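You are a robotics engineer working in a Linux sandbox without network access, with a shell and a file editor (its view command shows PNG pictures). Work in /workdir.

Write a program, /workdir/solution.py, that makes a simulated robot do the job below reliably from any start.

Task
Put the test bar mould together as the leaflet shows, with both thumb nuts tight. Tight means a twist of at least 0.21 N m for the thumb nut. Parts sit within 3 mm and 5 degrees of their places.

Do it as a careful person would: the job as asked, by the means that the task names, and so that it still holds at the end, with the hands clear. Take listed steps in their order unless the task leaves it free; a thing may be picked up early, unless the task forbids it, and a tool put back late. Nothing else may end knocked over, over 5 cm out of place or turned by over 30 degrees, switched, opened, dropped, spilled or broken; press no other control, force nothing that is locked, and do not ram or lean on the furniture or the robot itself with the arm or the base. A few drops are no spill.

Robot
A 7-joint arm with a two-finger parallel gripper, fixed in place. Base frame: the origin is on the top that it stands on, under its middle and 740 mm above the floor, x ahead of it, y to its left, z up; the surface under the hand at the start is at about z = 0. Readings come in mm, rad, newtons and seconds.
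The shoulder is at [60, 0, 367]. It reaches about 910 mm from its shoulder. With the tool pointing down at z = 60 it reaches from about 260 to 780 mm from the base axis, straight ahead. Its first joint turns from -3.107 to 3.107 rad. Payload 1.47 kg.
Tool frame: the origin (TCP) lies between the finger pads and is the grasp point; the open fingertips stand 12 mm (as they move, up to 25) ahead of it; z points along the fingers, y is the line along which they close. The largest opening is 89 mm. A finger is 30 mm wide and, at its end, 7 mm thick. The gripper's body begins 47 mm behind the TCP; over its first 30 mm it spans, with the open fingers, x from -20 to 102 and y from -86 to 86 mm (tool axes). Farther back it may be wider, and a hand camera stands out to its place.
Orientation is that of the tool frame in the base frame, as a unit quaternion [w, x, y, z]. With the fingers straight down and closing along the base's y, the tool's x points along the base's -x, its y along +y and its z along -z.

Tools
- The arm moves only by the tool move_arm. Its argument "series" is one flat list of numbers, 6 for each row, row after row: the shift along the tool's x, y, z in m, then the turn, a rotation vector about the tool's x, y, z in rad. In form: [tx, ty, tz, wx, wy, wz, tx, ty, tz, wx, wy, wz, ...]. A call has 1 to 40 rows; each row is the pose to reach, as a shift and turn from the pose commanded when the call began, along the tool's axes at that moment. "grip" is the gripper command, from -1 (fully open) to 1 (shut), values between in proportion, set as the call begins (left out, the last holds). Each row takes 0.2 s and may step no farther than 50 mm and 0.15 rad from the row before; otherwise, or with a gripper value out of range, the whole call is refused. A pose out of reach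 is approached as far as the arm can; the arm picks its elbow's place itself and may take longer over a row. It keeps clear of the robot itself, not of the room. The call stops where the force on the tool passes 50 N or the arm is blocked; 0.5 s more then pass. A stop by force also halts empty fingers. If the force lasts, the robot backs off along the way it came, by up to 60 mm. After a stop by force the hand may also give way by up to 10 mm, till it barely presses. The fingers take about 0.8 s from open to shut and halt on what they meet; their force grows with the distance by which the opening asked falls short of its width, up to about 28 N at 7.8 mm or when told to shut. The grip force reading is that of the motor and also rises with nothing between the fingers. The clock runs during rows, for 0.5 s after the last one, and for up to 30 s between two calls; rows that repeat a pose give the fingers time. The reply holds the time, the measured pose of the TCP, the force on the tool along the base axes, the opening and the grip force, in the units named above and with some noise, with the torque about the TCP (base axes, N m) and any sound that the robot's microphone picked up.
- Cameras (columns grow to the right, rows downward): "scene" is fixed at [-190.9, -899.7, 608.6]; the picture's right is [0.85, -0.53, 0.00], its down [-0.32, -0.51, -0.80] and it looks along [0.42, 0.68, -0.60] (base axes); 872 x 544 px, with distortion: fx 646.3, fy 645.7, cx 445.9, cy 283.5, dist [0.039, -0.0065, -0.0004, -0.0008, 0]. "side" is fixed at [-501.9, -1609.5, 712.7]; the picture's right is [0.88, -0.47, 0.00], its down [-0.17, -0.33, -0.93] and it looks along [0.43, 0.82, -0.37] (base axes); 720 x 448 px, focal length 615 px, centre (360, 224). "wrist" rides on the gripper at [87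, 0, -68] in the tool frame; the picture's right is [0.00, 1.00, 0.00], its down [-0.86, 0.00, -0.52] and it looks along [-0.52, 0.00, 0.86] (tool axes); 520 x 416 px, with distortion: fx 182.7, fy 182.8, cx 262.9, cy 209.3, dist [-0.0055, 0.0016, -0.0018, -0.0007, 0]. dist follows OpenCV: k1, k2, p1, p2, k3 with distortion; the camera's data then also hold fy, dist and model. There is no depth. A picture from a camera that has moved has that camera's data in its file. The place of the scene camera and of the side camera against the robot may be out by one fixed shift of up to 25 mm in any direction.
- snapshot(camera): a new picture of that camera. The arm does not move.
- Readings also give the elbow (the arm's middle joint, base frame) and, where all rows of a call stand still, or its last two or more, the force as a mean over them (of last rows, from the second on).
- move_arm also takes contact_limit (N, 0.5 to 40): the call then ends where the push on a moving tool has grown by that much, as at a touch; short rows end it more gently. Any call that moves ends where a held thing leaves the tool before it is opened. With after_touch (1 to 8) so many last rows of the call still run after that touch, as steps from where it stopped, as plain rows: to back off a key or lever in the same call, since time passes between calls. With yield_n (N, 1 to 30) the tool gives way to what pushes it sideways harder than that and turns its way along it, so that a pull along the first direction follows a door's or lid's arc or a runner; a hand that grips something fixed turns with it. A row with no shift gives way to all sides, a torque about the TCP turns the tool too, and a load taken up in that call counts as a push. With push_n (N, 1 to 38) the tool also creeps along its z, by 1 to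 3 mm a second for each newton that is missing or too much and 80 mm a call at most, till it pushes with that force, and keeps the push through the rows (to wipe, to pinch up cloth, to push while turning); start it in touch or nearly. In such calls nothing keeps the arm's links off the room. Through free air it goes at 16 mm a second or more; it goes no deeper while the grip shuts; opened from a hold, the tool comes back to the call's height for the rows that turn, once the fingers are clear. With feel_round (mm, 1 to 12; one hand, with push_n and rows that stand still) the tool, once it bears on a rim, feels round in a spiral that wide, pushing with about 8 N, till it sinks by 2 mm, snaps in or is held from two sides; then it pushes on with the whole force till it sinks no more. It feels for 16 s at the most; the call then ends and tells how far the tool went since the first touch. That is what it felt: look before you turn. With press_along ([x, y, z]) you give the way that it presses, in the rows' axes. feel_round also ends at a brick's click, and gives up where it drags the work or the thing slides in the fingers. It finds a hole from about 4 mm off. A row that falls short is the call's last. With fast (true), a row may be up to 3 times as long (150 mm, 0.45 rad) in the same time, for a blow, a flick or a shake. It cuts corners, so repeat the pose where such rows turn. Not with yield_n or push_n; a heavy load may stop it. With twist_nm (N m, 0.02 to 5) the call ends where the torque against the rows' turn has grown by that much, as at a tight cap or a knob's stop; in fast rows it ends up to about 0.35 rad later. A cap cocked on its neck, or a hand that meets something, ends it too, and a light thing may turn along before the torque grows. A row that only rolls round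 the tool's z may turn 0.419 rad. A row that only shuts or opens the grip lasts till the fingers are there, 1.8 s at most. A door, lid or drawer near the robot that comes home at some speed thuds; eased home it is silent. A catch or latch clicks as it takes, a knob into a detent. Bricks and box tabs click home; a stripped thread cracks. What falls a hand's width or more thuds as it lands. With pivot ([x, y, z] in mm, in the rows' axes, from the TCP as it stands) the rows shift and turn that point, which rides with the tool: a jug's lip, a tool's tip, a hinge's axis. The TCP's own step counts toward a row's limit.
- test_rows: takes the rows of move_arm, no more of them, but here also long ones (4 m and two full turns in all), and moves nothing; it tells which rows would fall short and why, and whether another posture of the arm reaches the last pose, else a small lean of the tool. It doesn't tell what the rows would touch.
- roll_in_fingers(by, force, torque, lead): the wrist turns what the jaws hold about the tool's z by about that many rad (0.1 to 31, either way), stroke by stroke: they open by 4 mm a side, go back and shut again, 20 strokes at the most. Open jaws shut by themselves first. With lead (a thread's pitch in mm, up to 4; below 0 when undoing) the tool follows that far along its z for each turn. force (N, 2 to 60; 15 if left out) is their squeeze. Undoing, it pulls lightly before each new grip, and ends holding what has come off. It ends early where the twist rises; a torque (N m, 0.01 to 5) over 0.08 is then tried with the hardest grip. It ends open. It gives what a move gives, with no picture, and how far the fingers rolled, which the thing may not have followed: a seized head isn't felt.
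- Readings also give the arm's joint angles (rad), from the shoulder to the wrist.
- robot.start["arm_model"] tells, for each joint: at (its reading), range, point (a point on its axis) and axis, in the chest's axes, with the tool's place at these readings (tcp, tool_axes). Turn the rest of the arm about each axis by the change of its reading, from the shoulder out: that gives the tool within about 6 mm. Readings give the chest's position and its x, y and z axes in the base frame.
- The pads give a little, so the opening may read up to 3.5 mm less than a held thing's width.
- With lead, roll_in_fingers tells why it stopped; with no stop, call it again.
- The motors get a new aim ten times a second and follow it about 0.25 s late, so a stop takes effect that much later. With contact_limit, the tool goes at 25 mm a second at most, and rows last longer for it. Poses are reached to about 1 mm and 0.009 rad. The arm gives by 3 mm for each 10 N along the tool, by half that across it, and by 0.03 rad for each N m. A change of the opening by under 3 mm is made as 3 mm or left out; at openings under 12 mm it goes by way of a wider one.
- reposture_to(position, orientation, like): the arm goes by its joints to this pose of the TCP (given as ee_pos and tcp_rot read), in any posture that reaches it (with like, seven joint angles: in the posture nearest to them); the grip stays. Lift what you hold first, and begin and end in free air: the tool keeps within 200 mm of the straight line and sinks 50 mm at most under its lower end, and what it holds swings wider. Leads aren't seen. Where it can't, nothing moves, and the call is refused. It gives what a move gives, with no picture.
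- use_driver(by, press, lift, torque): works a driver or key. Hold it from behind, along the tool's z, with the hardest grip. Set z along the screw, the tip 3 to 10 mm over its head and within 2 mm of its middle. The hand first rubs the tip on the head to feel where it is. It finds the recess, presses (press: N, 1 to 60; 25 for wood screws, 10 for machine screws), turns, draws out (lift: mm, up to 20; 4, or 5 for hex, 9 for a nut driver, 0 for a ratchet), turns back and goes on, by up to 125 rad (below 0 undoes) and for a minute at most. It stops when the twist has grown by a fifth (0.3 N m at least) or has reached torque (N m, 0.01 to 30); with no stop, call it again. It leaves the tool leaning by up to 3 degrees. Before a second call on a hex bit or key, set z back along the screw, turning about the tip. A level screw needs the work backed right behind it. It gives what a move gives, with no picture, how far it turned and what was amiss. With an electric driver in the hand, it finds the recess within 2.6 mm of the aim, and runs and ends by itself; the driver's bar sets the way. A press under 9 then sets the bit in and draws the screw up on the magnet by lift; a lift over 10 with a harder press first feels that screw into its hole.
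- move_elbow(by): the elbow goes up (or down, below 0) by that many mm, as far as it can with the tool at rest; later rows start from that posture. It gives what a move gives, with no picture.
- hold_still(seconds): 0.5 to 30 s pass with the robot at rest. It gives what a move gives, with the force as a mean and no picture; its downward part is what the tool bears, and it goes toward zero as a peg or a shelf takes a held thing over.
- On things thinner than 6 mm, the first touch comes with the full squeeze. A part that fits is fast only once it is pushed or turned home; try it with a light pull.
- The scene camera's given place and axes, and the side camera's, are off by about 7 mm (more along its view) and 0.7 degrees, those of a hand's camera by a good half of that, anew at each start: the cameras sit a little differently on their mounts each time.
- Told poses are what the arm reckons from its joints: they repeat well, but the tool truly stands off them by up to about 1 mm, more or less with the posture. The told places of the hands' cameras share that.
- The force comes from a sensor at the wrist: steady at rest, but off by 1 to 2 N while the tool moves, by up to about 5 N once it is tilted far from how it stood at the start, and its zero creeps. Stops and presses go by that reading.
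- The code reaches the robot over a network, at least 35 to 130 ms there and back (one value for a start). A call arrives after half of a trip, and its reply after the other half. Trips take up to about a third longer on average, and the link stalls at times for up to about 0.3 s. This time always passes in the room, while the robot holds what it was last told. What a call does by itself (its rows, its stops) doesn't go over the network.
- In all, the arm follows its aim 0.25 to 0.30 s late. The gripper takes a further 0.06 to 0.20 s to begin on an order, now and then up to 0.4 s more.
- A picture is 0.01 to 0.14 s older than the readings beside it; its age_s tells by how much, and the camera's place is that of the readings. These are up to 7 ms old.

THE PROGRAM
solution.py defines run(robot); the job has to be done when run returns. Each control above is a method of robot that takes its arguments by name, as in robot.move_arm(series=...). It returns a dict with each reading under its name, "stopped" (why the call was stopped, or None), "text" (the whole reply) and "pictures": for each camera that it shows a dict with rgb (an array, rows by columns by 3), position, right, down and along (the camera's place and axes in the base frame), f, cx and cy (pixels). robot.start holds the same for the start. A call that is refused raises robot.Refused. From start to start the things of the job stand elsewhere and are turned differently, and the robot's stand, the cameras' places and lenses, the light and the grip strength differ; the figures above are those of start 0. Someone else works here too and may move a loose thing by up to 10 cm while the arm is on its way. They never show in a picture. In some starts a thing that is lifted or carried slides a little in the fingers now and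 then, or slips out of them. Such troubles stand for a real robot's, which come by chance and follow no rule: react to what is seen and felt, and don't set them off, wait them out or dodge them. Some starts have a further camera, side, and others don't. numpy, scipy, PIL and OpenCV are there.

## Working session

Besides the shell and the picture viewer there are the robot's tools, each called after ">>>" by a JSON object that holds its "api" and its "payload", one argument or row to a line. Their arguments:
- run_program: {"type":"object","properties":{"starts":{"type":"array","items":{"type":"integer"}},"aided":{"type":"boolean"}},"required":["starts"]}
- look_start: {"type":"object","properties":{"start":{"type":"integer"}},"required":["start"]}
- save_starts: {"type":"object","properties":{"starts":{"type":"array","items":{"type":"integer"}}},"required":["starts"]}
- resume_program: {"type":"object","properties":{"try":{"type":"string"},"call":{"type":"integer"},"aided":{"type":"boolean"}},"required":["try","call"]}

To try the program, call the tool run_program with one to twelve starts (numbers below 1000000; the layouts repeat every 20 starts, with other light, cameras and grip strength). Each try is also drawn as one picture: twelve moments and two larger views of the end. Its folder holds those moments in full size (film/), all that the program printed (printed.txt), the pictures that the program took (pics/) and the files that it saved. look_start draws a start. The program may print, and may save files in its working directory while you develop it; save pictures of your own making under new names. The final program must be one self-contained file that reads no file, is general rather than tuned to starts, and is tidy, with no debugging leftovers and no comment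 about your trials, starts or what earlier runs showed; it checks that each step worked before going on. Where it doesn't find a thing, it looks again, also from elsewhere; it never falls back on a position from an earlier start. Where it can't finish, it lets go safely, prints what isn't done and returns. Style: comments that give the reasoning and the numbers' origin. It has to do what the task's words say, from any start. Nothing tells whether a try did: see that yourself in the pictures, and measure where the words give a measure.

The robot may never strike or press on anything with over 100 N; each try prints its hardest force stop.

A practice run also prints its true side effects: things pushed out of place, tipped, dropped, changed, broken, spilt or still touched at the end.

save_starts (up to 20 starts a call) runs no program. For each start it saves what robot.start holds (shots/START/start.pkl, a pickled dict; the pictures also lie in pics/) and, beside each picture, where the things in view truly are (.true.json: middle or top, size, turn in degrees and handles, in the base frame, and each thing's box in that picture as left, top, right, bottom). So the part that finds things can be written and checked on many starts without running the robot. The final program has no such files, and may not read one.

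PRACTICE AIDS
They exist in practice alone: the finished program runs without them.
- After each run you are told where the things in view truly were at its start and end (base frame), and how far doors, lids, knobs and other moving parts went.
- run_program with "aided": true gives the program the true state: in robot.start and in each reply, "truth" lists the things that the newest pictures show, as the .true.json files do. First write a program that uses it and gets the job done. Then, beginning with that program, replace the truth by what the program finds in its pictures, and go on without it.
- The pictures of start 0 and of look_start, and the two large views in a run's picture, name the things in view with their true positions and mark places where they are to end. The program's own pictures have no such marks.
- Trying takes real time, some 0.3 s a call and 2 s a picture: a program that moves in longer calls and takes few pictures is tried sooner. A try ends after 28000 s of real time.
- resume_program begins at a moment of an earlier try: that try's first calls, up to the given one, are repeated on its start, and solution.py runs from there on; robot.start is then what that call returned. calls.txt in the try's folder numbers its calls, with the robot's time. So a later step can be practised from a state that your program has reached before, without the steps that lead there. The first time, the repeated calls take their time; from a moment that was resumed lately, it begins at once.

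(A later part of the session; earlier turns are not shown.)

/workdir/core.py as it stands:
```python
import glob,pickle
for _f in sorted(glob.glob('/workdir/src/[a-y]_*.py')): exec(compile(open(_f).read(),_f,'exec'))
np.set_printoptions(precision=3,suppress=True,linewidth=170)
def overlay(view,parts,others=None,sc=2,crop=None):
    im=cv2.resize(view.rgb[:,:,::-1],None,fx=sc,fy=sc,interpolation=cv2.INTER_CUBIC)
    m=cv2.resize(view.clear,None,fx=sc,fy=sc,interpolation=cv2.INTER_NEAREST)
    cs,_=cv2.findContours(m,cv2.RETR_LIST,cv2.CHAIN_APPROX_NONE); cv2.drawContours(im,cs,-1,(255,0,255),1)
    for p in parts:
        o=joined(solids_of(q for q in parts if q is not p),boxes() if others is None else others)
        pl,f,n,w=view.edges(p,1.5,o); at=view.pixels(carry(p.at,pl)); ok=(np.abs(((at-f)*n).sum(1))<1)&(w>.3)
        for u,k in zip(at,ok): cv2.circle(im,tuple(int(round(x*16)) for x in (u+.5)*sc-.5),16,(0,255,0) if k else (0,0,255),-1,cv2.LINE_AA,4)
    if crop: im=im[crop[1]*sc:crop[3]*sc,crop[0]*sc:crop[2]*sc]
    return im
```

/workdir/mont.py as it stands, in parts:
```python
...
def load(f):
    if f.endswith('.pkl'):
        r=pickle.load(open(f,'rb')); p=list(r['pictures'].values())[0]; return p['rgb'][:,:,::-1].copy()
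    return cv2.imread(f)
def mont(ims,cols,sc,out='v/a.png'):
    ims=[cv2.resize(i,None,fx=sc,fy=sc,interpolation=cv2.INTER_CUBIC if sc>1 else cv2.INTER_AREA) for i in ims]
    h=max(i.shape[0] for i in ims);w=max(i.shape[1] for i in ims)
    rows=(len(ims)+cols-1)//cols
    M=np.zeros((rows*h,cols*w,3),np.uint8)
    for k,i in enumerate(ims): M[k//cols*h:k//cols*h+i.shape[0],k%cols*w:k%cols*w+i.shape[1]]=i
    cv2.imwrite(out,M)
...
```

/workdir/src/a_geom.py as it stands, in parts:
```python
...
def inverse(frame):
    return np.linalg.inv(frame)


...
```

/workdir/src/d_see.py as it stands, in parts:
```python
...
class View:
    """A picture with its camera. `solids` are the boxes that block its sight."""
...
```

```bash
cd /workdir; cat tab.py; python3 tab.py | cut -c1-260 | head -90; cat mont.py; cat solution.py | head -60; ls runs runs/*
```

```text
import pickle,json,numpy as np
for i in range(20):
    T={}
    for c in ['scene','wrist','side']:
        for t in json.load(open(f'shots/{i}/pics/000_{c}.true.json'))['things']:
            T[(t['name'],tuple(t['centre']))]=t
    out=[]
    ab={'clamp strap':'S','divider holder':'H','divider strip':'D','mould base plate':'P','slotted end bar':'B','stop block':'K','thumb nut':'N','leaflet':'L'}
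    seenD=0
    for k in sorted(T):
        t=T[k]
        if k[0]=='divider strip':
            seenD+=1
            if seenD!=3: continue
        if k[0]=='divider holder': continue
        out.append('%s(%d,%d,%d)'%(ab.get(k[0],k[0]),t['centre'][0],t['centre'][1],t['yaw']))
    print(i,' '.join(out))
0 S(321,147,-98) S(366,59,-90) D(325,-459,-82) P(240,-250,-90) B(190,-66,-88) B(243,-5,-89) K(139,-530,-117) K(199,-500,-119) K(241,-569,-57) N(195,-652,-110) N(356,-587,-82)
1 S(159,467,-90) S(172,535,-101) D(296,-97,-101) L(493,218,-99) B(186,310,-85) B(251,387,-96) K(139,-153,-91) K(163,-212,-99) K(267,-203,-54) N(84,-198,-54) N(332,-281,-67)
2 S(141,416,-82) S(352,356,-79) D(148,-191,-68) L(587,104,-85) P(240,50,-90) B(171,287,-71) B(344,231,-87) K(134,-332,-118) K(181,-322,-92) K(356,-236,-66) N(84,-352,-97) N(369,-337,-90)
3 S(200,140,-59) S(249,45,-97) D(292,-494,-92) P(240,-250,-90) B(205,-96,-96) B(262,-30,-86) K(104,-627,-83) K(184,-642,-68) K(407,-574,-53) N(159,-550,-100) N(317,-651,-66)
4 S(124,260,-104) S(214,175,-89) D(337,-376,-85) L(561,-135,-90) P(240,-150,-90) B(241,94,-75) B(312,6,-101) K(153,-511,-63) K(203,-447,-104) K(222,-522,-99) N(44,-527,-123) N(331,-560,-93)
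5 S(758,-130,150) S(870,-105,162) D(340,-325,-164) B(692,-320,-180) B(775,-309,-173) K(185,-157,-176) K(192,-231,173) K(281,-157,-169) N(93,-315,-156) N(118,-237,158)
6 S(239,72,-95) S(271,178,-67) D(137,-469,-125) P(240,-250,-90) B(202,-77,-100) B(264,11,-89) K(171,-601,-67) K(265,-477,-102) K(354,-544,-87) N(192,-711,-106) N(300,-550,-108)
7 S(165,439,-96) S(236,371,-82) D(296,-178,-130) L(514,-75,-91) B(201,229,-85) B(204,306,-86) K(121,-318,-93) K(134,-262,-124) K(187,-319,-94) N(107,-372,-114) N(224,-405,-64)
8 S(173,331,-17) S(221,173,-32) D(575,-156,-65) P(382,-42,-45) B(196,0,-48) B(334,126,-36) K(422,-300,-30) K(619,-352,-17) K(681,-85,-41) N(526,-348,-67) N(733,-307,-81)
9 S(195,273,-72) S(201,165,-92) D(168,-359,-101) B(225,16,-78) B(267,99,-95) K(181,-476,-77) K(238,-547,-109) K(352,-477,-70) N(167,-603,-61) N(298,-608,-89)
10 S(272,123,-88) S(323,222,-107) D(212,-418,-95) L(475,-280,-84) B(193,55,-85) B(236,-39,-89) K(179,-534,-132) K(203,-579,-92) K(355,-533,-47) N(54,-580,-117) N(157,-626,-59)
11 S(704,-504,108) S(804,-366,129) D(356,-19,120) L(313,-508,140) P(502,-205,135) B(612,-341,135) B(757,-298,121) K(207,-25,-174) K(243,81,99) K(379,149,107) N(164,52,140) N(291,204,152)
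12 S(228,64,-91) S(228,156,-113) D(345,-463,-89) P(240,-250,-90) B(267,12,-89) B(307,-80,-80) K(74,-561,-87) K(206,-620,-107) K(219,-478,-116) N(91,-696,-118) N(334,-681,-104)
13 S(197,-16,-90) S(307,50,-82) D(233,-558,-88) P(240,-350,-90) B(193,-182,-100) B(197,-93,-87) K(66,-715,-88) K(247,-696,-87) K(405,-709,-61) N(124,-712,-86) N(166,-772,-103)
14 S(107,272,-91) S(279,382,-71) D(158,-289,-107) L(471,-172,-94) P(240,-50,-90) B(212,110,-85) B(334,211,-87) K(258,-451,-131) K(286,-330,-93) K(301,-440,-67) N(173,-459,-99) N(348,-448,-67)
15 S(177,266,-105) S(211,178,-94) D(355,-370,-58) B(263,99,-78) B(289,28,-86) K(158,-504,-115) K(202,-470,-110) K(231,-529,-95) N(189,-566,-103) N(297,-606,-53)
16 S(125,461,-80) S(244,368,-84) D(271,-163,-80) L(571,-70,-98) P(240,50,-90) B(173,302,-87) B(186,210,-100) K(75,-310,-69) K(196,-326,-114) K(302,-260,-110) N(139,-250,-84) N(143,-376,-71)
17 S(110,551,-80) S(239,465,-97) D(236,-58,-72) L(495,130,-81) P(240,150,-90) B(235,386,-101) B(241,296,-97) K(83,-157,-128) K(241,-202,-91) K(287,-175,-93) N(74,-269,-125) N(259,-248,-91)
18 S(234,144,-86) S(264,77,-95) D(199,-486,-79) P(240,-250,-90) B(235,-92,-96) B(285,9,-94) K(153,-601,-89) K(193,-630,-112) K(236,-637,-117) N(179,-687,-80) N(377,-561,-86)
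19 S(654,-540,104) S(785,-387,134) D(369,-1,155) L(329,-379,131) P(502,-205,135) B(636,-307,147) B(777,-284,120) K(205,46,147) K(288,-107,117) K(429,129,160) N(229,163,136) N(293,174,108)
import sys,pickle,cv2,numpy as np
def load(f):
    if f.endswith('.pkl'):
        r=pickle.load(open(f,'rb')); p=list(r['pictures'].values())[0]; return p['rgb'][:,:,::-1].copy()
    return cv2.imread(f)
def mont(ims,cols,sc,out='v/a.png'):
    ims=[cv2.resize(i,None,fx=sc,fy=sc,interpolation=cv2.INTER_CUBIC if sc>1 else cv2.INTER_AREA) for i in ims]
    h=max(i.shape[0] for i in ims);w=max(i.shape[1] for i in ims)
    rows=(len(ims)+cols-1)//cols
    M=np.zeros((rows*h,cols*w,3),np.uint8)
    for k,i in enumerate(ims): M[k//cols*h:k//cols*h+i.shape[0],k%cols*w:k%cols*w+i.shape[1]]=i
    cv2.imwrite(out,M)
if __name__=='__main__':
    mont([load(f) for f in sys.argv[3:]],int(sys.argv[1]),float(sys.argv[2]))
import numpy as np, pickle, time, math
from scipy.spatial.transform import Rotation as Rot
def quat2R(q): return Rot.from_quat([q[1],q[2],q[3],q[0]]).as_matrix()
def R2quat(R):
    q=Rot.from_matrix(R).as_quat(); return [float(q[3]),float(q[0]),float(q[1]),float(q[2])]
def down(yaw,pitch=0.0):
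    # yaw: direction of tool x (camera side)
    c,s=math.cos(yaw),math.sin(yaw)
    R=np.array([[c,s,0],[s,-c,0],[0,0,-1.0]])
    return R@Rot.from_rotvec([0,pitch,0]).as_matrix()
class Arm:
    def __init__(s,robot):
        s.r=robot; s.take(robot.start); s.p=s.mp.copy(); s.R=s.mR.copy(); s.n=0
    def take(s,rep):
        s.rep=rep; s.mp=np.array(rep['ee_pos']); s.mR=quat2R(rep['tcp_rot'])
    def rows(s,way,step=45,turn=0.14):
        out=[];p,R=s.p,s.R
        for (q,Q) in way:
            q=np.array(q,float); w=Rot.from_matrix(R.T@Q).as_rotvec()
            n=max(1,int(math.ceil(max(np.linalg.norm(q-p)/step,np.linalg.norm(w)/turn))))
            for k in range(1,n+1):
                out.append((p+(q-p)*k/n,R@Rot.from_rotvec(w*k/n).as_matrix()))
            p,R=q,Q
        return out
    def series(s,rows):
        o=[]
        for q,Q in rows:
            o+=list(s.R.T@(q-s.p)/1000)+list(Rot.from_matrix(s.R.T@Q).as_rotvec())
        return [float(v) for v in o]
    def go(s,way,step=45,turn=0.14,**kw):
        rows=s.rows(way,step,turn)
        while rows:
            n=min(len(rows),18)
            rep=s.r.move_arm(series=s.series(rows[:n]),**kw); s.take(rep)
            if rep['stopped']:
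                s.p=s.mp.copy(); s.R=s.mR.copy(); print('STOP',rep['text']); return rep
            s.p,s.R=rows[n-1]; rows=rows[n:]
        return rep
    def snap(s,name,cam='wrist'):
        rep=s.r.snapshot(camera=cam)
        pickle.dump(rep,open(name+'.pkl','wb')); return rep
import numpy as np, pickle, math
from scipy.spatial.transform import Rotation as Rot
def skew(a): return np.array([[0,-a[2],a[1]],[a[2],0,-a[0]],[-a[1],a[0],0]])
class Kin:
    def __init__(s,start):
        m=start['arm_model']; s.at=np.array(m['at']); s.rng=np.array(m['range'])
        o=np.array(start['chest position']); A=np.array(start['chest axes']).T
        s.pt=np.array(m['point'])@A.T+o; s.ax=np.array(m['axis'])@A.T; s.ax/=np.linalg.norm(s.ax,axis=1)[:,None]
        s.tcp=np.array(m['tcp'])@A.T+o; s.R0=A@np.array(m['tool_axes']).T
        s.K=[skew(a) for a in s.ax]; s.K2=[k@k for k in s.K]
    def fk(s,q):
        R=np.eye(3); t=np.zeros(3); P=[];A=[]
        for i in range(7):
            P.append(R@s.pt[i]+t); A.append(R@s.ax[i]); d=q[i]-s.at[i]
            Q=np.eye(3)+math.sin(d)*s.K[i]+(1-math.cos(d))*s.K2[i]
            t=R@(s.pt[i]-Q@s.pt[i])+t; R=R@Q
        return R@s.tcp+t,R@s.R0,np.array(P),np.array(A)
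    def ik(s,p,R,q,n=60,margin=0.03):
        q=np.array(q,float); lo=s.rng[:,0]+margin; hi=s.rng[:,1]-margin
runs:
002_start7
003_start7
004_start7
005_start7
006_start7

runs/002_start7:
pics

runs/003_start7:
a.pkl
calls.txt
film
film.png
pics
printed.txt
s0.pkl
solution.py
v0.pkl
v1.pkl
v2.pkl
v3.pkl
v4.pkl
v5.pkl
v6.pkl
v7.pkl

runs/004_start7:
calls.txt
d0.pkl
d1.pkl
d2.pkl
d3.pkl
d4.pkl
d5.pkl
d6.pkl
d7.pkl
d8.pkl
d9.pkl
film
film.png
l0.pkl
l1.pkl
p0.pkl
p1.pkl
p2.pkl
p3.pkl
p4.pkl
p5.pkl
p6.pkl
pics
printed.txt
solution.py

runs/005_start7:
b0.pkl
b1.pkl
calls.txt
film
film.png
g0.pkl
g1.pkl
pics
printed.txt
solution.py

runs/006_start7:
calls.txt
film
film.png
pics
printed.txt
solution.py
```

View /workdir/start0/pics/000_scene.png

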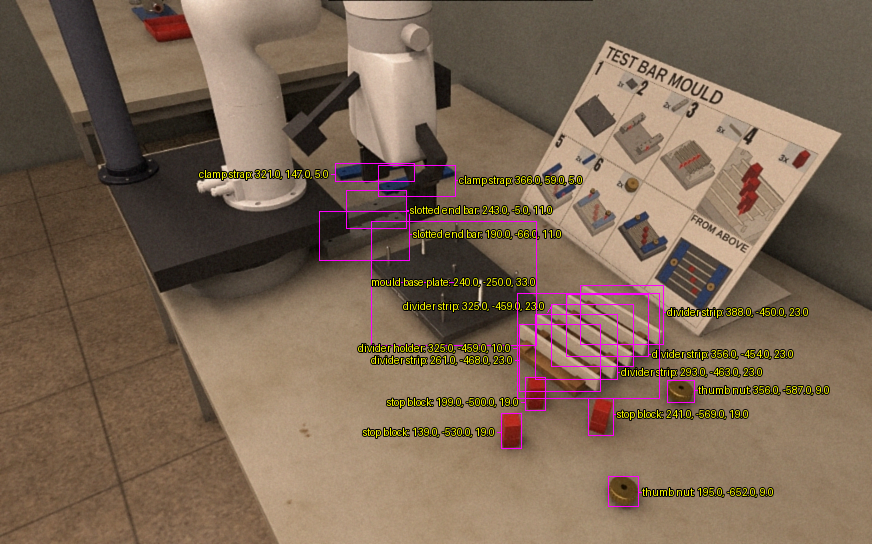

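View /workdir/start0/pics/000_wrist.png

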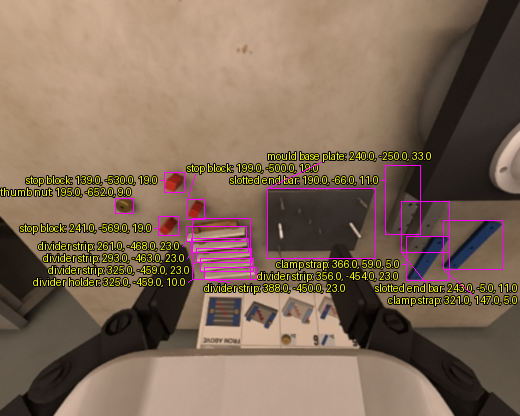

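```bash
cd /workdir; python3 - <<'E'
import mont,pickle,cv2,numpy as np
ims=[pickle.load(open(f'shots/{i}/start.pkl','rb'))['pictures']['wrist']['rgb'][:,:,::-1].copy() for i in range(20)]
for i,m in enumerate(ims): cv2.putText(m,str(i),(5,30),0,1,(0,255,0),2)
mont.mont(ims,5,0.75,'v/a.png')
ims=[pickle.load(open(f'shots/{i}/start.pkl','rb'))['pictures']['scene']['rgb'][:,:,::-1].copy() for i in range(20)]
for i,m in enumerate(ims): cv2.putText(m,str(i),(5,40),0,1.5,(0,255,0),3)
mont.mont(ims,4,0.55,'v/b.png')
s=pickle.load(open('shots/0/start.pkl','rb')); print(s.keys()); print(s['pictures']['wrist'].keys())
for i in range(20):
    s=pickle.load(open(f'shots/{i}/start.pkl','rb')); print(i,list(s['pictures']),s['ee_pos'],s['tcp_rot'],s['pictures']['scene']['position'])
E
```

```text
dict_keys(['stopped', 'text', 'time_s', 'ee_pos', 'tcp_rot', 'force', 'torque', 'finger_gap', 'grasp_force', 'joint angles', 'elbow', 'chest position', 'chest axes', 'pictures', 'arm_model'])
dict_keys(['position', 'right', 'down', 'along', 'f', 'cx', 'cy', 'fy', 'dist', 'model', 'age_s', 'rgb'])
0 ['scene', 'wrist', 'side'] [95.9, -365.4, 267.4] [0.002, 0.003, 1.0, 0.001] [-190.9 -899.7  608.6]
1 ['scene', 'wrist', 'side'] [462.2, -7.5, 272.1] [0.0, 0.001, 1.0, 0.0] [ 406.  -488.5  688.5]
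2 ['scene', 'wrist', 'side'] [447.7, 45.1, 304.1] [0.001, -0.001, 1.0, 0.001] [ -427.  -1282.4   995.1]
3 ['scene', 'wrist', 'side'] [358.4, -393.8, 341.0] [0.0, 0.001, 1.0, 0.0] [ -58.8 -866.   801.3]
4 ['scene', 'wrist', 'side'] [425.1, -182.9, 317.9] [0.001, 0.0, 1.0, 0.0] [-239.2 -832.5  627.2]
5 ['scene', 'wrist', 'side'] [132.2, -349.0, 308.5] [0.0, 0.0, 1.0, 0.0] [1030.4  233.   794.2]
6 ['scene', 'wrist', 'side'] [278.4, -342.5, 276.6] [0.0, 0.0, 1.0, 0.0] [-255.9 -907.8  681.1]
7 ['scene', 'wrist', 'side'] [399.4, -279.3, 308.6] [0.001, 0.001, 1.0, 0.0] [553.6 682.9 648.2]
8 ['scene', 'wrist', 'side'] [351.6, -304.4, 248.3] [0.0, 0.0, 1.0, 0.0] [ 857.9 -688.8  655.8]
9 ['scene', 'wrist', 'side'] [-8.6, -407.9, 313.4] [0.0, 0.0, 1.0, 0.001] [  43.9 -734.2  902.2]
10 ['scene', 'wrist', 'side'] [254.5, -420.9, 281.9] [0.0, 0.0, 1.0, 0.0] [ -168.  -1078.4  1012.6]
11 ['scene', 'wrist', 'side'] [384.7, -332.5, 331.9] [0.0, 0.0, 1.0, 0.0] [1304.  -158.1  644.3]
12 ['scene', 'wrist', 'side'] [-34.3, -432.2, 247.5] [0.0, 0.0, 1.0, 0.001] [-205.6 -888.1  754.8]
13 ['scene', 'wrist', 'side'] [-93.4, -430.2, 279.4] [0.0, 0.0, 1.0, 0.0] [ -122.  -1003.3   788.5]
14 ['scene', 'wrist', 'side'] [419.6, 83.0, 329.3] [0.001, -0.001, 1.0, -0.001] [ 321.5 -692.2  811.1]
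15 ['scene', 'wrist', 'side'] [35.0, -487.5, 268.1] [0.0, -0.001, 1.0, 0.0] [ -11.  -659.7  940.8]
16 ['scene', 'wrist', 'side'] [488.4, 215.2, 278.4] [0.0, 0.0, 1.0, 0.0] [ 381.1 -545.1  886.9]
17 ['scene', 'wrist', 'side'] [357.3, 384.1, 277.6] [0.0, 0.0, 1.0, 0.0] [ -287.2 -1206.3  1020.7]
18 ['scene', 'wrist', 'side'] [127.3, -457.5, 278.0] [0.0, -0.001, 1.0, 0.0] [ -462.3 -1006.4  1495.6]
19 ['scene', 'wrist', 'side'] [293.8, -289.7, 259.0] [0.0, 0.0, 1.0, 0.0] [1263.8 -357.7  700.6]
```

View /workdir/v/a.png

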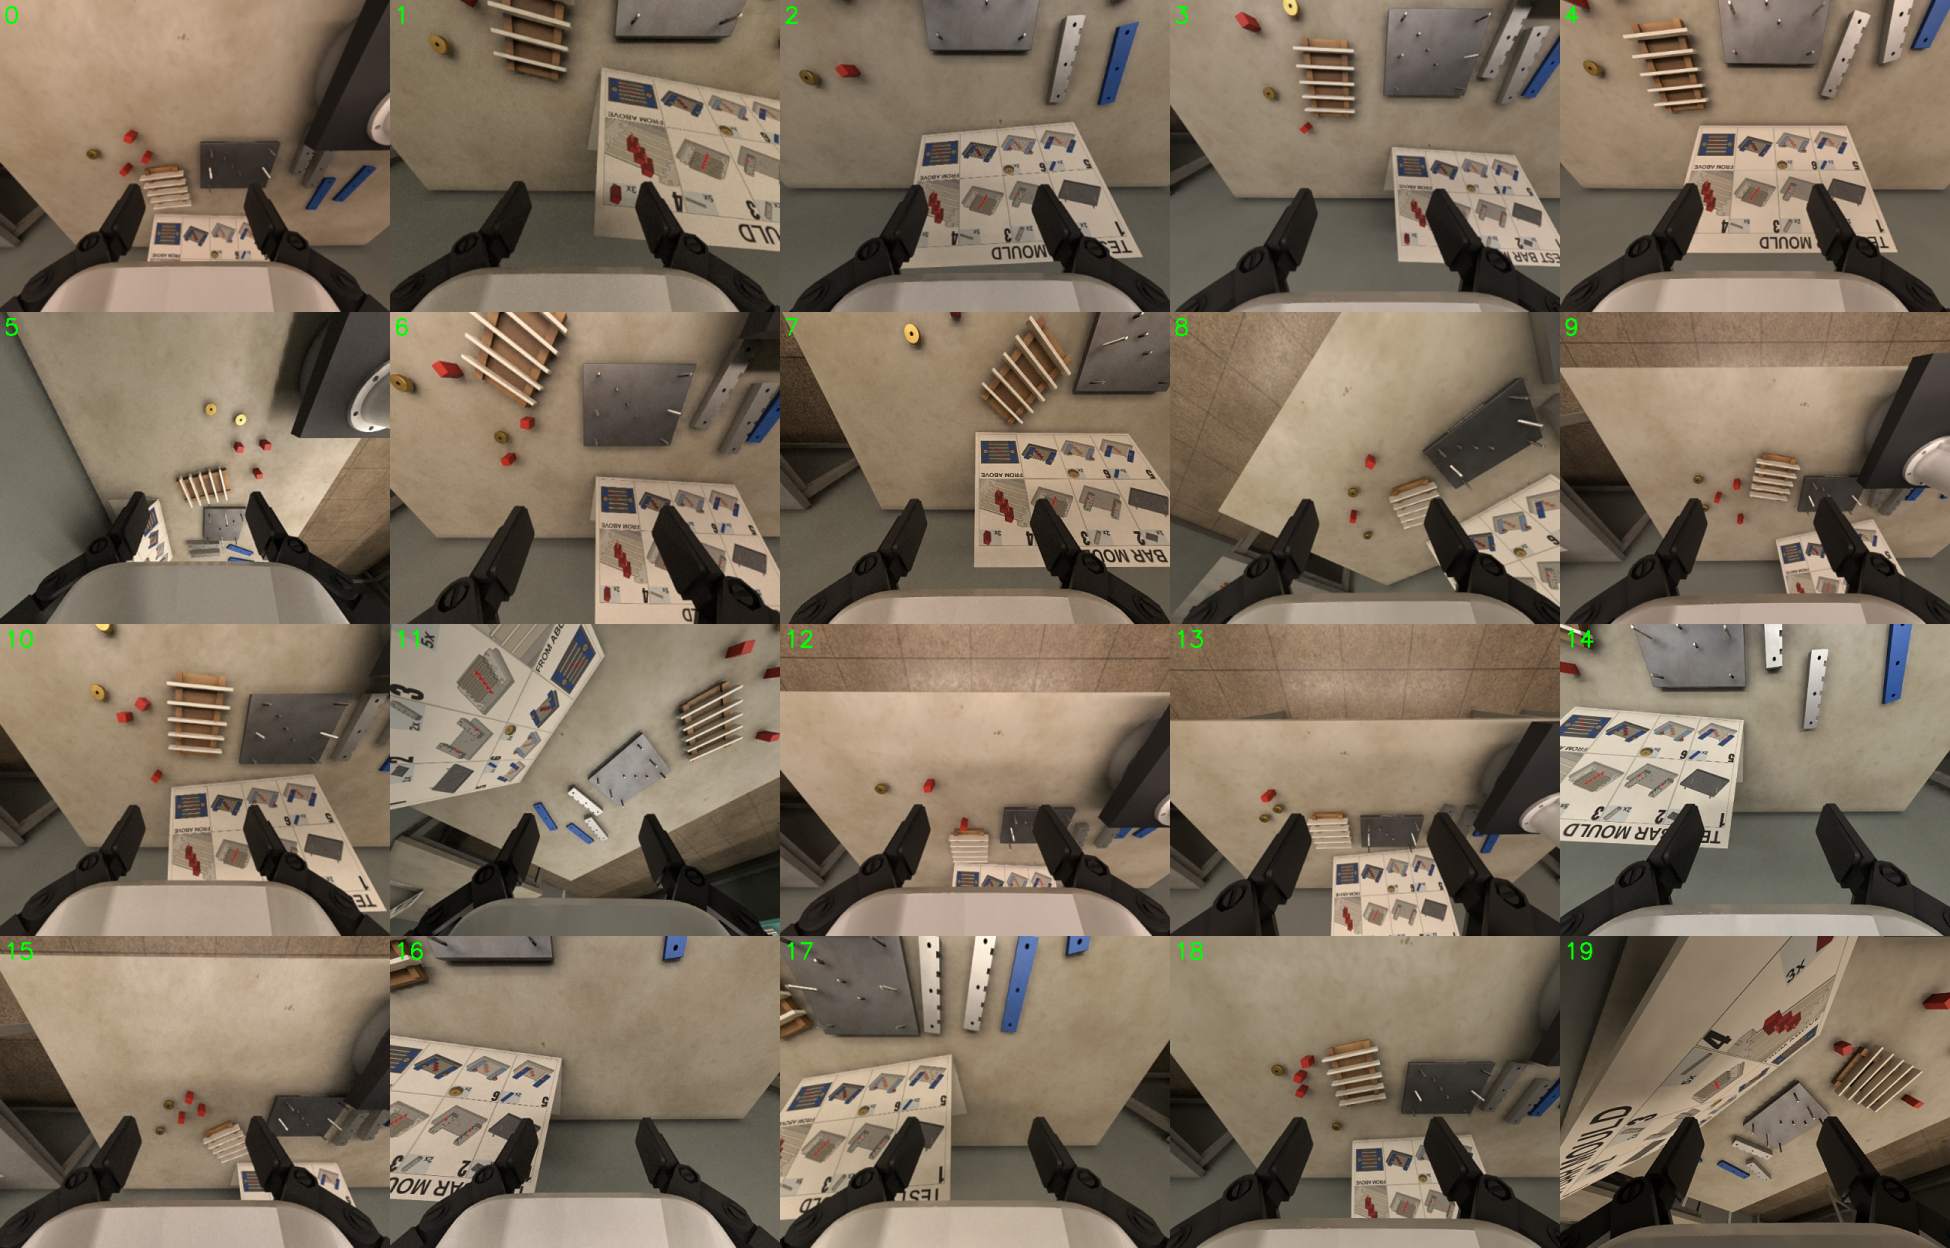

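View /workdir/v/b.png

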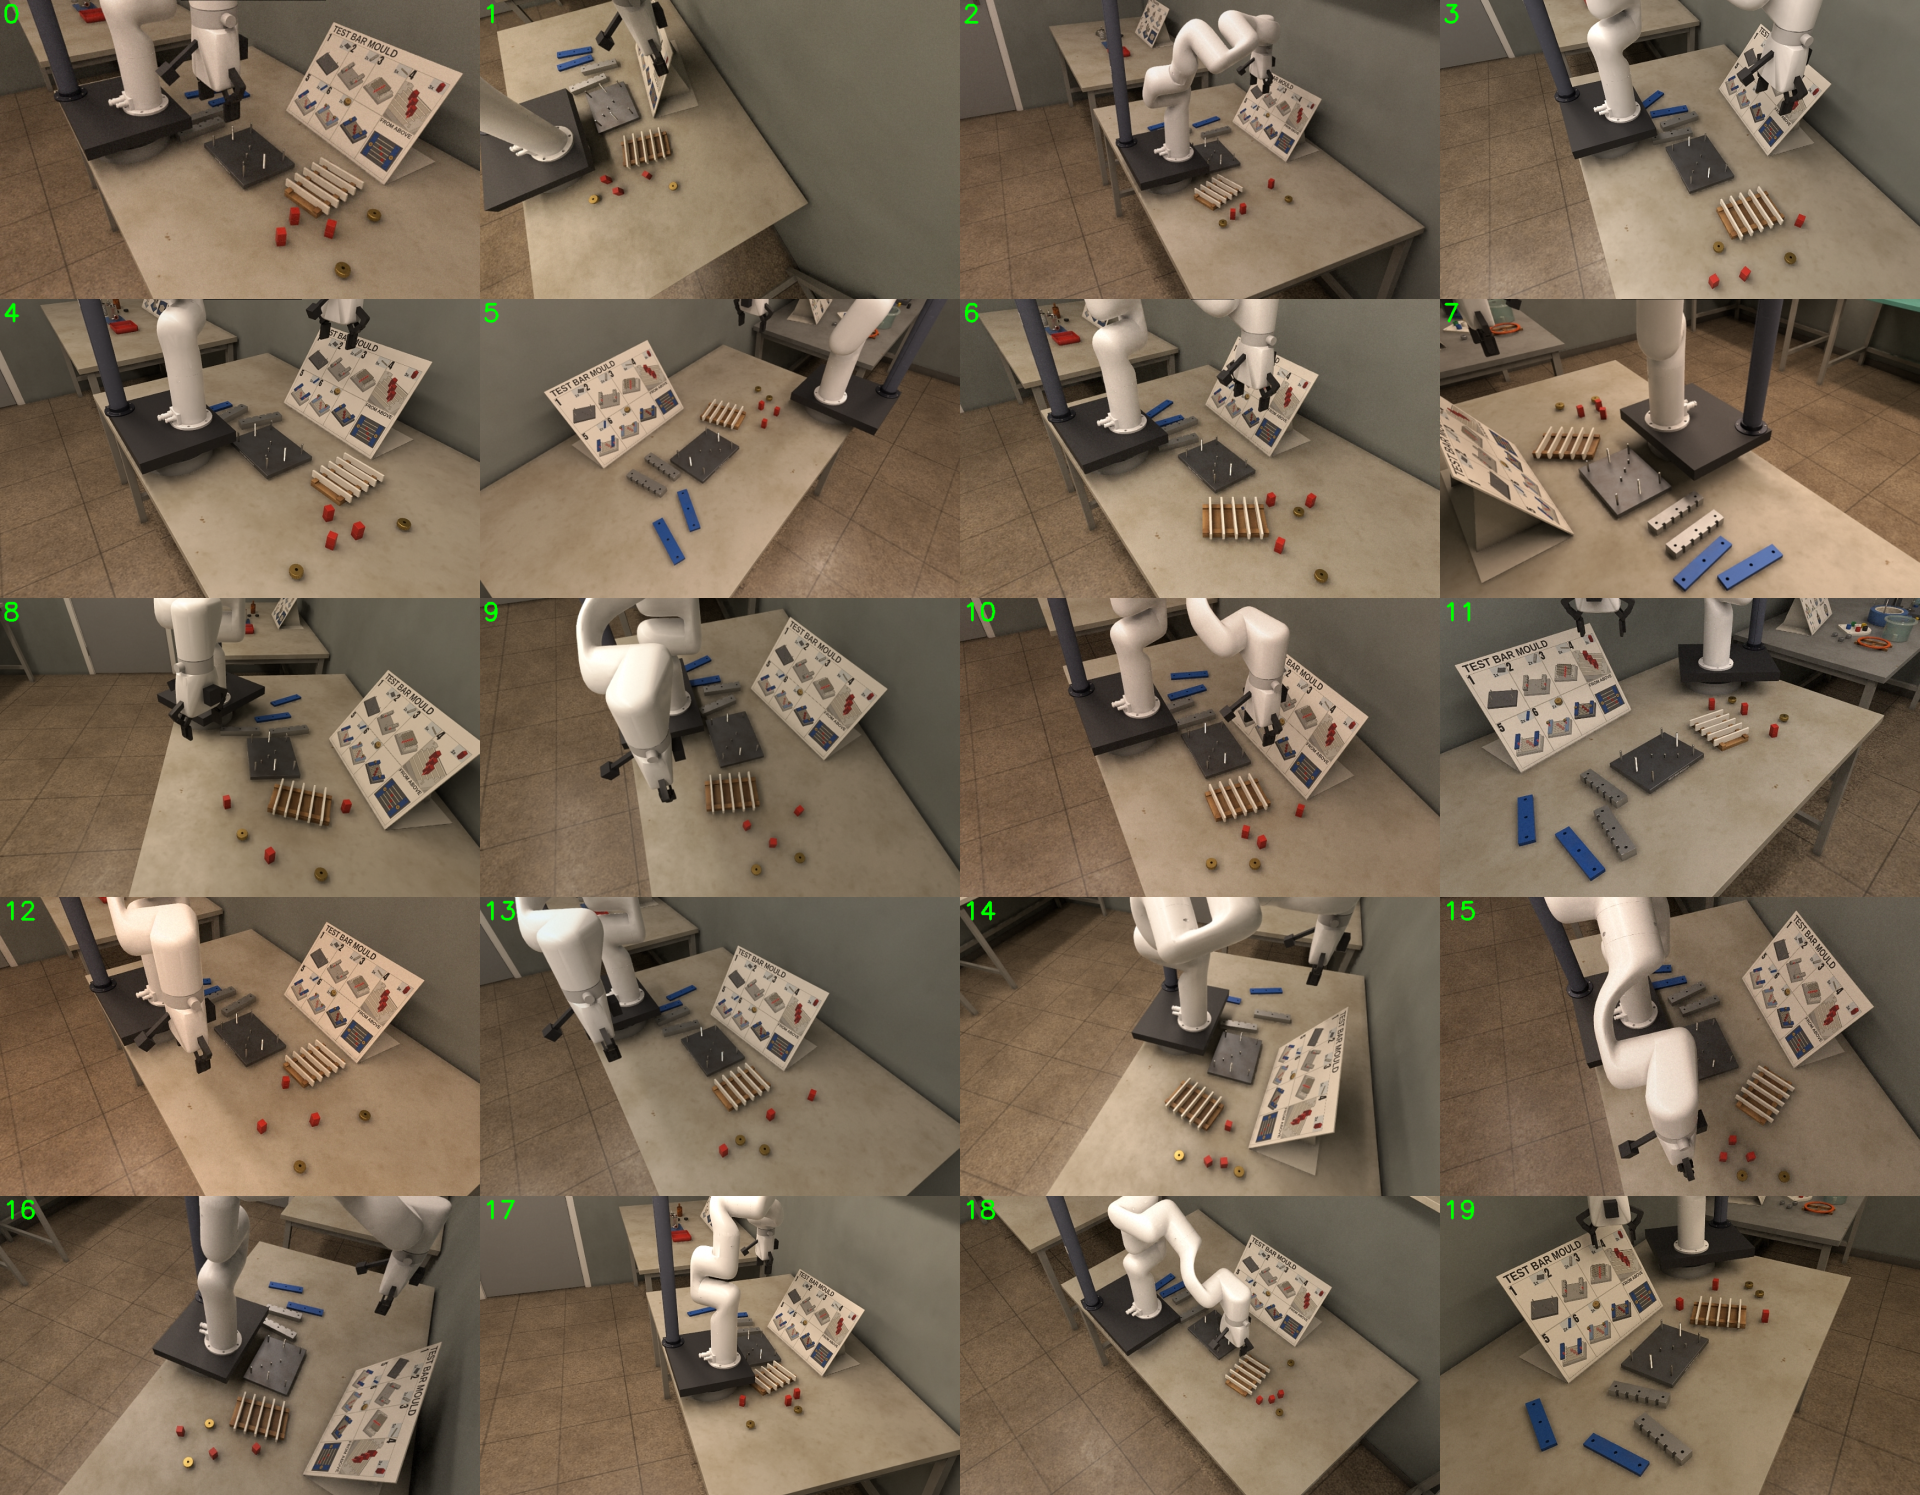

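```bash
cd /workdir; python3 - <<'E'
from core import *
for i in range(0,20,3):
    s=pickle.load(open(f'shots/{i}/start.pkl','rb')); p=s['pictures']['wrist']
    T=np.eye(4);T[:3,:3]=Rotation.from_quat(np.roll(s['tcp_rot'],-1)).as_matrix();T[:3,3]=s['ee_pos']
    m=inverse(T)@View(p).told
    print(i,m[:3,3],m[:3,2],m[:3,0],p['position'],p['along'])
print(s['arm_model']['range']); print(s['text'][:600])
import json
print(json.load(open('shots/7/pics/000_wrist.true.json')))
E
grep -n "reposture\|roll_in" runs/00*/calls.txt | head -5; head -5 runs/005_start7/calls.txt | cut -c1-200
```

```text
0 [ 86.725  -0.786 -67.949] [-0.518 -0.001  0.855] [-0.001  1.     0.   ] [   8.9 -365.8  335. ] [ 0.521 -0.002 -0.853]
3 [ 86.201   0.628 -67.9  ] [-0.517 -0.     0.856] [-0.001  1.    -0.   ] [ 272.2 -393.   408.9] [ 0.517 -0.001 -0.856]
6 [ 85.7  -0.1 -68. ] [-0.516  0.     0.856] [0.002 1.    0.001] [ 192.7 -342.6  344.6] [ 0.516  0.    -0.856]
9 [ 86.6     0.336 -67.899] [-0.516 -0.002  0.857] [0.001 1.    0.002] [ -95.2 -407.7  381.3] [ 0.516 -0.    -0.857]
12 [ 87.3    -0.164 -68.   ] [-0.517 -0.003  0.856] [-0.002  1.     0.003] [-121.6 -432.5  315.5] [ 0.517 -0.001 -0.856]
15 [ 86.801  -0.426 -67.9  ] [-0.516 -0.001  0.856] [-0.001  1.     0.001] [ -51.8 -488.1  336. ] [ 0.516 -0.    -0.856]
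18 [ 86.498   0.873 -67.9  ] [-0.516 -0.002  0.856] [-0.003  1.     0.   ] [  40.8 -456.8  345.9] [ 0.516 -0.001 -0.856]
[[-3.05433, 3.05433], [-2.02458, 2.05949], [-3.05433, 3.05433], [-0.05236, 3.15905], [-3.05433, 3.05433], [-1.65806, 3.10669], [-3.05433, 3.05433]]
time_s: 0.0
ee_pos: [127.3, -457.5, 278.0]
tcp_rot: [0.0, -0.001, 1.0, 0.0]
force: [0.0, 0.0, 0.0]
torque: [0.0, 0.0, 0.0]
finger_gap: 88.8
grasp_force: 0.1
joint angles: [-1.401, 0.03, -0.023, 2.154, 0.0, 0.958, 1.716]
elbow: [68.9, -61.1, 658.2]
chest position: [-0.1, -0.1, 367.2]
chest axes: [[1.0, 0.0, 0.0], [0.0, 1.0, 0.0], [0.0, 0.0, 1.0]]
{'time_s': 0.0, 'things': [{'name': 'slotted end bar', 'centre': [201.0, 229.0, 11.0], 'size': [34.0, 150.0, 22.0], 'yaw': -85.0, 'tilt': 0, 'foot_top_z': [0.0, 22.0]}, {'name': 'clamp strap', 'centre': [236.0, 371.0, 5.0], 'size': [34.0, 150.0, 10.0], 'yaw': -82.0, 'tilt': 0, 'foot_top_z': [0.0, 10.0]}, {'name': 'slotted end bar', 'centre': [204.0, 306.0, 11.0], 'size': [34.0, 150.0, 22.0], 'yaw': -86.0, 'tilt': 0, 'foot_top_z': [0.0, 22.0]}, {'name': 'clamp strap', 'centre': [165.0, 439.0, 5.0], 'size': [34.0, 150.0, 10.0], 'yaw': -96.0, 'tilt': 0, 'foot_top_z': [0.0, 10.0]}, {'name': 'divider strip', 'centre': [247.0, -137.0, 23.0], 'size': [130.0, 6.0, 22.0], 'yaw': -130.0, 'tilt': 0, 'foot_top_z': [12.0, 34.0], 'box': [327, 5, 388, 85]}, {'name': 'divider strip', 'centre': [272.0, -157.0, 23.0], 'size': [130.0, 6.0, 22.0], 'yaw': -130.0, 'tilt': 0, 'foot_top_z': [12.0, 34.0], 'box': [310, 30, 370, 103]}, {'name': 'divider strip', 'centre': [296.0, -178.0, 23.0], 'size': [130.0, 6.0, 22.0], 'yaw': -130.0, 'tilt': 0, 'foot_top_z': [12.0, 34.0], 'box': [296, 53, 354, 120]}, {'name': 'divider strip', 'centre': [321.0, -198.0, 23.0], 'size': [130.0, 6.0, 22.0], 'yaw':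 -130.0, 'tilt': 0, 'foot_top_z': [12.0, 34.0], 'box': [282, 75, 338, 135]}, {'name': 'divider strip', 'centre': [345.0, -219.0, 23.0], 'size': [130.0, 6.0, 22.0], 'yaw': -130.0, 'tilt': 0, 'foot_top_z': [12.0, 34.0], 'box': [269, 94, 324, 149]}, {'name': 'stop block', 'centre': [134.0, -262.0, 19.0], 'size': [18.0, 18.0, 38.0], 'yaw': -124.0, 'tilt': 0, 'foot_top_z': [0.0, 38.0]}, {'name': 'stop block', 'centre': [121.0, -318.0, 19.0], 'size': [18.0, 18.0, 38.0], 'yaw': -93.0, 'tilt': 0, 'foot_top_z': [0.0, 38.0]}, {'name': 'stop block', 'centre': [187.0, -319.0, 19.0], 'size': [18.0, 18.0, 38.0], 'yaw': -94.0, 'tilt': 0, 'foot_top_z': [0.0, 38.0], 'box': [225, -4, 241, 7]}, {'name': 'thumb nut', 'centre': [107.0, -372.0, 9.0], 'size': [28.0, 28.0, 18.0], 'yaw': -114.0, 'tilt': 0, 'foot_top_z': [0.0, 18.0]}, {'name': 'thumb nut', 'centre': [224.0, -405.0, 9.0], 'size': [28.0, 28.0, 18.0], 'yaw': -64.0, 'tilt': 0, 'foot_top_z': [0.0, 18.0], 'box': [165, 15, 188, 44]}, {'name': 'leaflet', 'centre': [514.0, -75.0, 133.0], 'size': [420.0, 193.0, 265.0], 'yaw': -91.0, 'tilt': 0, 'foot_top_z': [0.0, 265.0], 'box': [259, 160, 527, 341]}, {'name': 'divider holder', 'centre': [296.0, -178.0, 10.0], 'size': [100.0, 170.0, 19.0], 'yaw': -130.0, 'tilt': 0, 'foot_top_z': [0.0, 19.0], 'box': [268, 5, 388, 150]}]}
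runs/004_start7/calls.txt:2:2 4.8 s reposture_to
runs/004_start7/calls.txt:3:3 6.6 s reposture_to
runs/004_start7/calls.txt:38:38 34.8 s reposture_to
runs/005_start7/calls.txt:2:2 4.7 s reposture_to
runs/005_start7/calls.txt:3:3 6.7 s reposture_to
1 0.8 s move_arm
2 4.7 s reposture_to
3 6.7 s reposture_to
4 8.3 s move_arm
5 8.4 s test_rows
```

```bash
cd /workdir; python3 - <<'E'
import pickle
s=pickle.load(open('shots/0/start.pkl','rb')); p=s['pictures']['wrist']
print({k:(v.tolist() if hasattr(v,'tolist') else v) for k,v in p.items() if k!='rgb'})
r=pickle.load(open('runs/005_start7/b1.pkl','rb')); print({k:(v.tolist() if hasattr(v,'tolist') else v) for k,v in r['pictures']['wrist'].items() if k!='rgb'}); print([k for k in r])
E
cut -c1-220 runs/005_start7/printed.txt | head -40
```

```text
{'position': [8.9, -365.8, 335.0], 'right': [0.0068, 1.0, 0.0018], 'down': [0.8533, -0.0067, 0.5215], 'along': [0.5215, -0.0019, -0.8533], 'f': 182.7, 'cx': 262.9, 'cy': 209.3, 'fy': 182.8, 'dist': [-0.0055, 0.0016, -0.0018, -0.0007, 0.0], 'model': 'radial', 'age_s': 0.041}
{'position': [289.8, 313.7, 125.6], 'right': [0.0716, -0.9975, 0.002], 'down': [-0.8532, -0.0602, 0.5181], 'along': [-0.5167, -0.0387, -0.8553], 'f': 182.7, 'cx': 262.9, 'cy': 209.3, 'fy': 182.8, 'dist': [-0.0055, 0.0016, -0.0018, -0.0007, 0.0], 'model': 'radial', 'age_s': 0.053}
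['stopped', 'text', 'taken', 'truth', 'pictures']
repost [300, -100, 250] True [-0.19 -0.69 -0.22  2.85 -0.16  0.97 -0.26] None 4.7 [300.1, -99.7, 249.3] [0.002, 1.0, 0.003, -0.001] [0.1, -0.4, 0.1] [0.06, 0.02, 0.0] 88.8 0.0 [-0.175, -0.686, -0.223, 2.85, -0.175, 0.972
repost [270, 180, 160] True [ 0.7  -0.32  0.01  2.92  0.    0.54 -0.86] None 6.7 [270.1, 180.0, 159.5] [0.002, 0.706, 0.708, -0.001] [0.0, -0.3, 0.0] [0.05, -0.01, 0.01] 88.8 0.1 [0.672, -0.312, 0.045, 2.922, 0.019, 0.53
None 8.3 [270.3, 180.0, 160.3] [0.001, 0.707, 0.707, 0.0] [-0.1, -0.1, 0.1] [0.0, -0.02, 0.01] 8.0 0.0
8 90 [(-60, '192'), (-30, '188'), (0, '191'), (15, '192'), (30, '196'), (40, '196'), (45, '196'), (50, '196'), (55, '196'), (60, '196'), (70, '181'), (80, '164'), (100, '157'), (120, '156')]
None 11.3 [270.3, 179.9, 160.2] [0.001, 0.707, 0.707, 0.0] [0.0, -0.1, 0.1] [0.0, 0.0, 0.01] 20.0 0.1
20 0 [(-60, '177'), (-30, '195'), (0, '195'), (15, '195'), (30, '163'), (40, '162'), (45, '161'), (50, '160'), (55, '157'), (60, '156'), (70, '155'), (80, '162'), (100, '154'), (120, '154')]
20 90 [(-60, '192'), (-30, '188'), (0, '191'), (15, '197'), (30, '202'), (40, '202'), (45, '202'), (50, '202'), (55, '202'), (60, '200'), (70, '184'), (80, '171'), (100, '163'), (120, '162')]
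20 179 [(-60, '177'), (-30, '229'), (0, '248'), (15, '248'), (30, '239'), (40, '169'), (45, '169'), (50, '168'), (55, '168'), (60, '157'), (70, '157'), (80, '155'), (100, '155'), (120, '158')]
None 17.7 [270.3, 179.9, 160.2] [0.001, 0.707, 0.707, 0.0] [0.0, 0.0, 0.0] [0.0, -0.01, 0.01] 46.1 0.0
46 90 [(-60, '192'), (-30, '188'), (0, '199'), (15, '210'), (30, '212'), (40, '212'), (45, '212'), (50, '212'), (55, '210'), (60, '205'), (70, '192'), (80, '182'), (100, '177'), (120, '170')]
None 20.8 [270.3, 179.9, 160.1] [0.001, 0.707, 0.707, 0.0] [0.0, 0.1, 0.1] [-0.02, -0.02, 0.01] 88.8 0.0
89 90 [(-60, '192'), (-30, '188'), (0, '226'), (15, '226'), (30, '226'), (40, '223'), (45, '221'), (50, '218'), (55, '216'), (60, '212'), (70, '202'), (80, '198'), (100, '198'), (120, 'free')]
slab +y [(30, '242'), (100, '233'), (120, '233')]
slab -y [(30, '-155'), (100, '-167!joint 4 at i'), (120, '-172')]
repost [240, 50, 130] True [-1.11  0.05  1.42  2.72  3.02 -0.41  2.  ] None 40.2 [240.6, 50.0, 130.3] [0.0, 0.708, 0.706, 0.0] [0.0, -0.1, 0.1] [0.01, -0.02, 0.01] 20.4 0.1 [-1.073, 0.035, 1.379, 2.721, 3.056, -0.415, 1.
col 45 201 201 285
col 50 201 201 286
col 55 201 201 284
col 60 199 200 271
col 70 186 203 268
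col 100 204 212 250
(0, 0, 0) [-0.8  0.   0.1] [ 0.      0.     -0.0006] 44.1
(0, 0, 0) [ 0.  -0.7  0. ] [ 0.0028 -0.     -0.002 ] 45.0
(0, 0, 0) [-0.3  1.   0. ] [0.     0.     0.0079] 45.8
(0.5, 0, 0) [ 0.6  0.  -0.1] [ 0.0014  0.0014 -0.002 ] 46.7
(0, 0.5, 0) [-0.2  0.1  0. ] [ 0.0028 -0.     -0.002 ] 47.6
(-0.5, 0, 0) [ 0.2  0.1 -0.1] [-0.0127 -0.0014 -0.002 ] 48.4
(0, 0, -10) [-0.1 -0.5 -0.5] [ 0.0014  0.0014 -0.002 ] 49.3
(0, 0, 0) [ 0.4  0.2 -0.2] [0.     0.     0.0065] 50.1
(0, 0, -10) [-0.4 -0.5  0.5] [ 0.0014  0.0014 -0.0006] 51.0
(0, 0, -5) [-0.4  0.3  0.1] [ 0.0028 -0.     -0.0006] 51.9
None 53.5 [239.5, 50.8, 85.2] [-0.001, 0.708, 0.707, 0.001] [0.0, -0.1, 0.6] [0.01, 0.0, 0.02] 20.4 0.2
repost [165, 439, 100] True [ 1.3   0.37  0.03  2.32 -0.03  0.45  1.46] None 58.7 [164.6, 438.7, 100.3] [-0.003, 0.999, -0.051, 0.0] [0.1, -0.4, 0.3] [0.05, 0.01, 0.01] 20.4 0.0 [1.262, 0.37, 0.068, 2.321, -0.056, 0.445,
None 59.8 [165.1, 439.4, 45.3] [0.0, 0.999, -0.052, -0.001] [-0.1, 0.1, 0.1] [-0.01, -0.03, 0.01] 0.0 20.1
[[ 0.14  0.99  0.1 ]
 [ 0.81 -0.17  0.56]
 [ 0.56  0.   -0.83]]
None 63.3 [115.1, 442.5, 47.2] [-0.191, 0.731, 0.616, 0.226] [1.0, 0.4, 0.9] [-0.14, 0.13, 0.09] 0.0 20.7
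STOP time_s: 64.6
ee_pos: [115.1, 441.8, 39.1]
```

```bash
cd /workdir; python3 mont.py 2 1.7 runs/005_start7/g0.pkl runs/005_start7/b0.pkl runs/005_start7/b1.pkl runs/004_start7/p1.pkl
```

```text
(no output)
```

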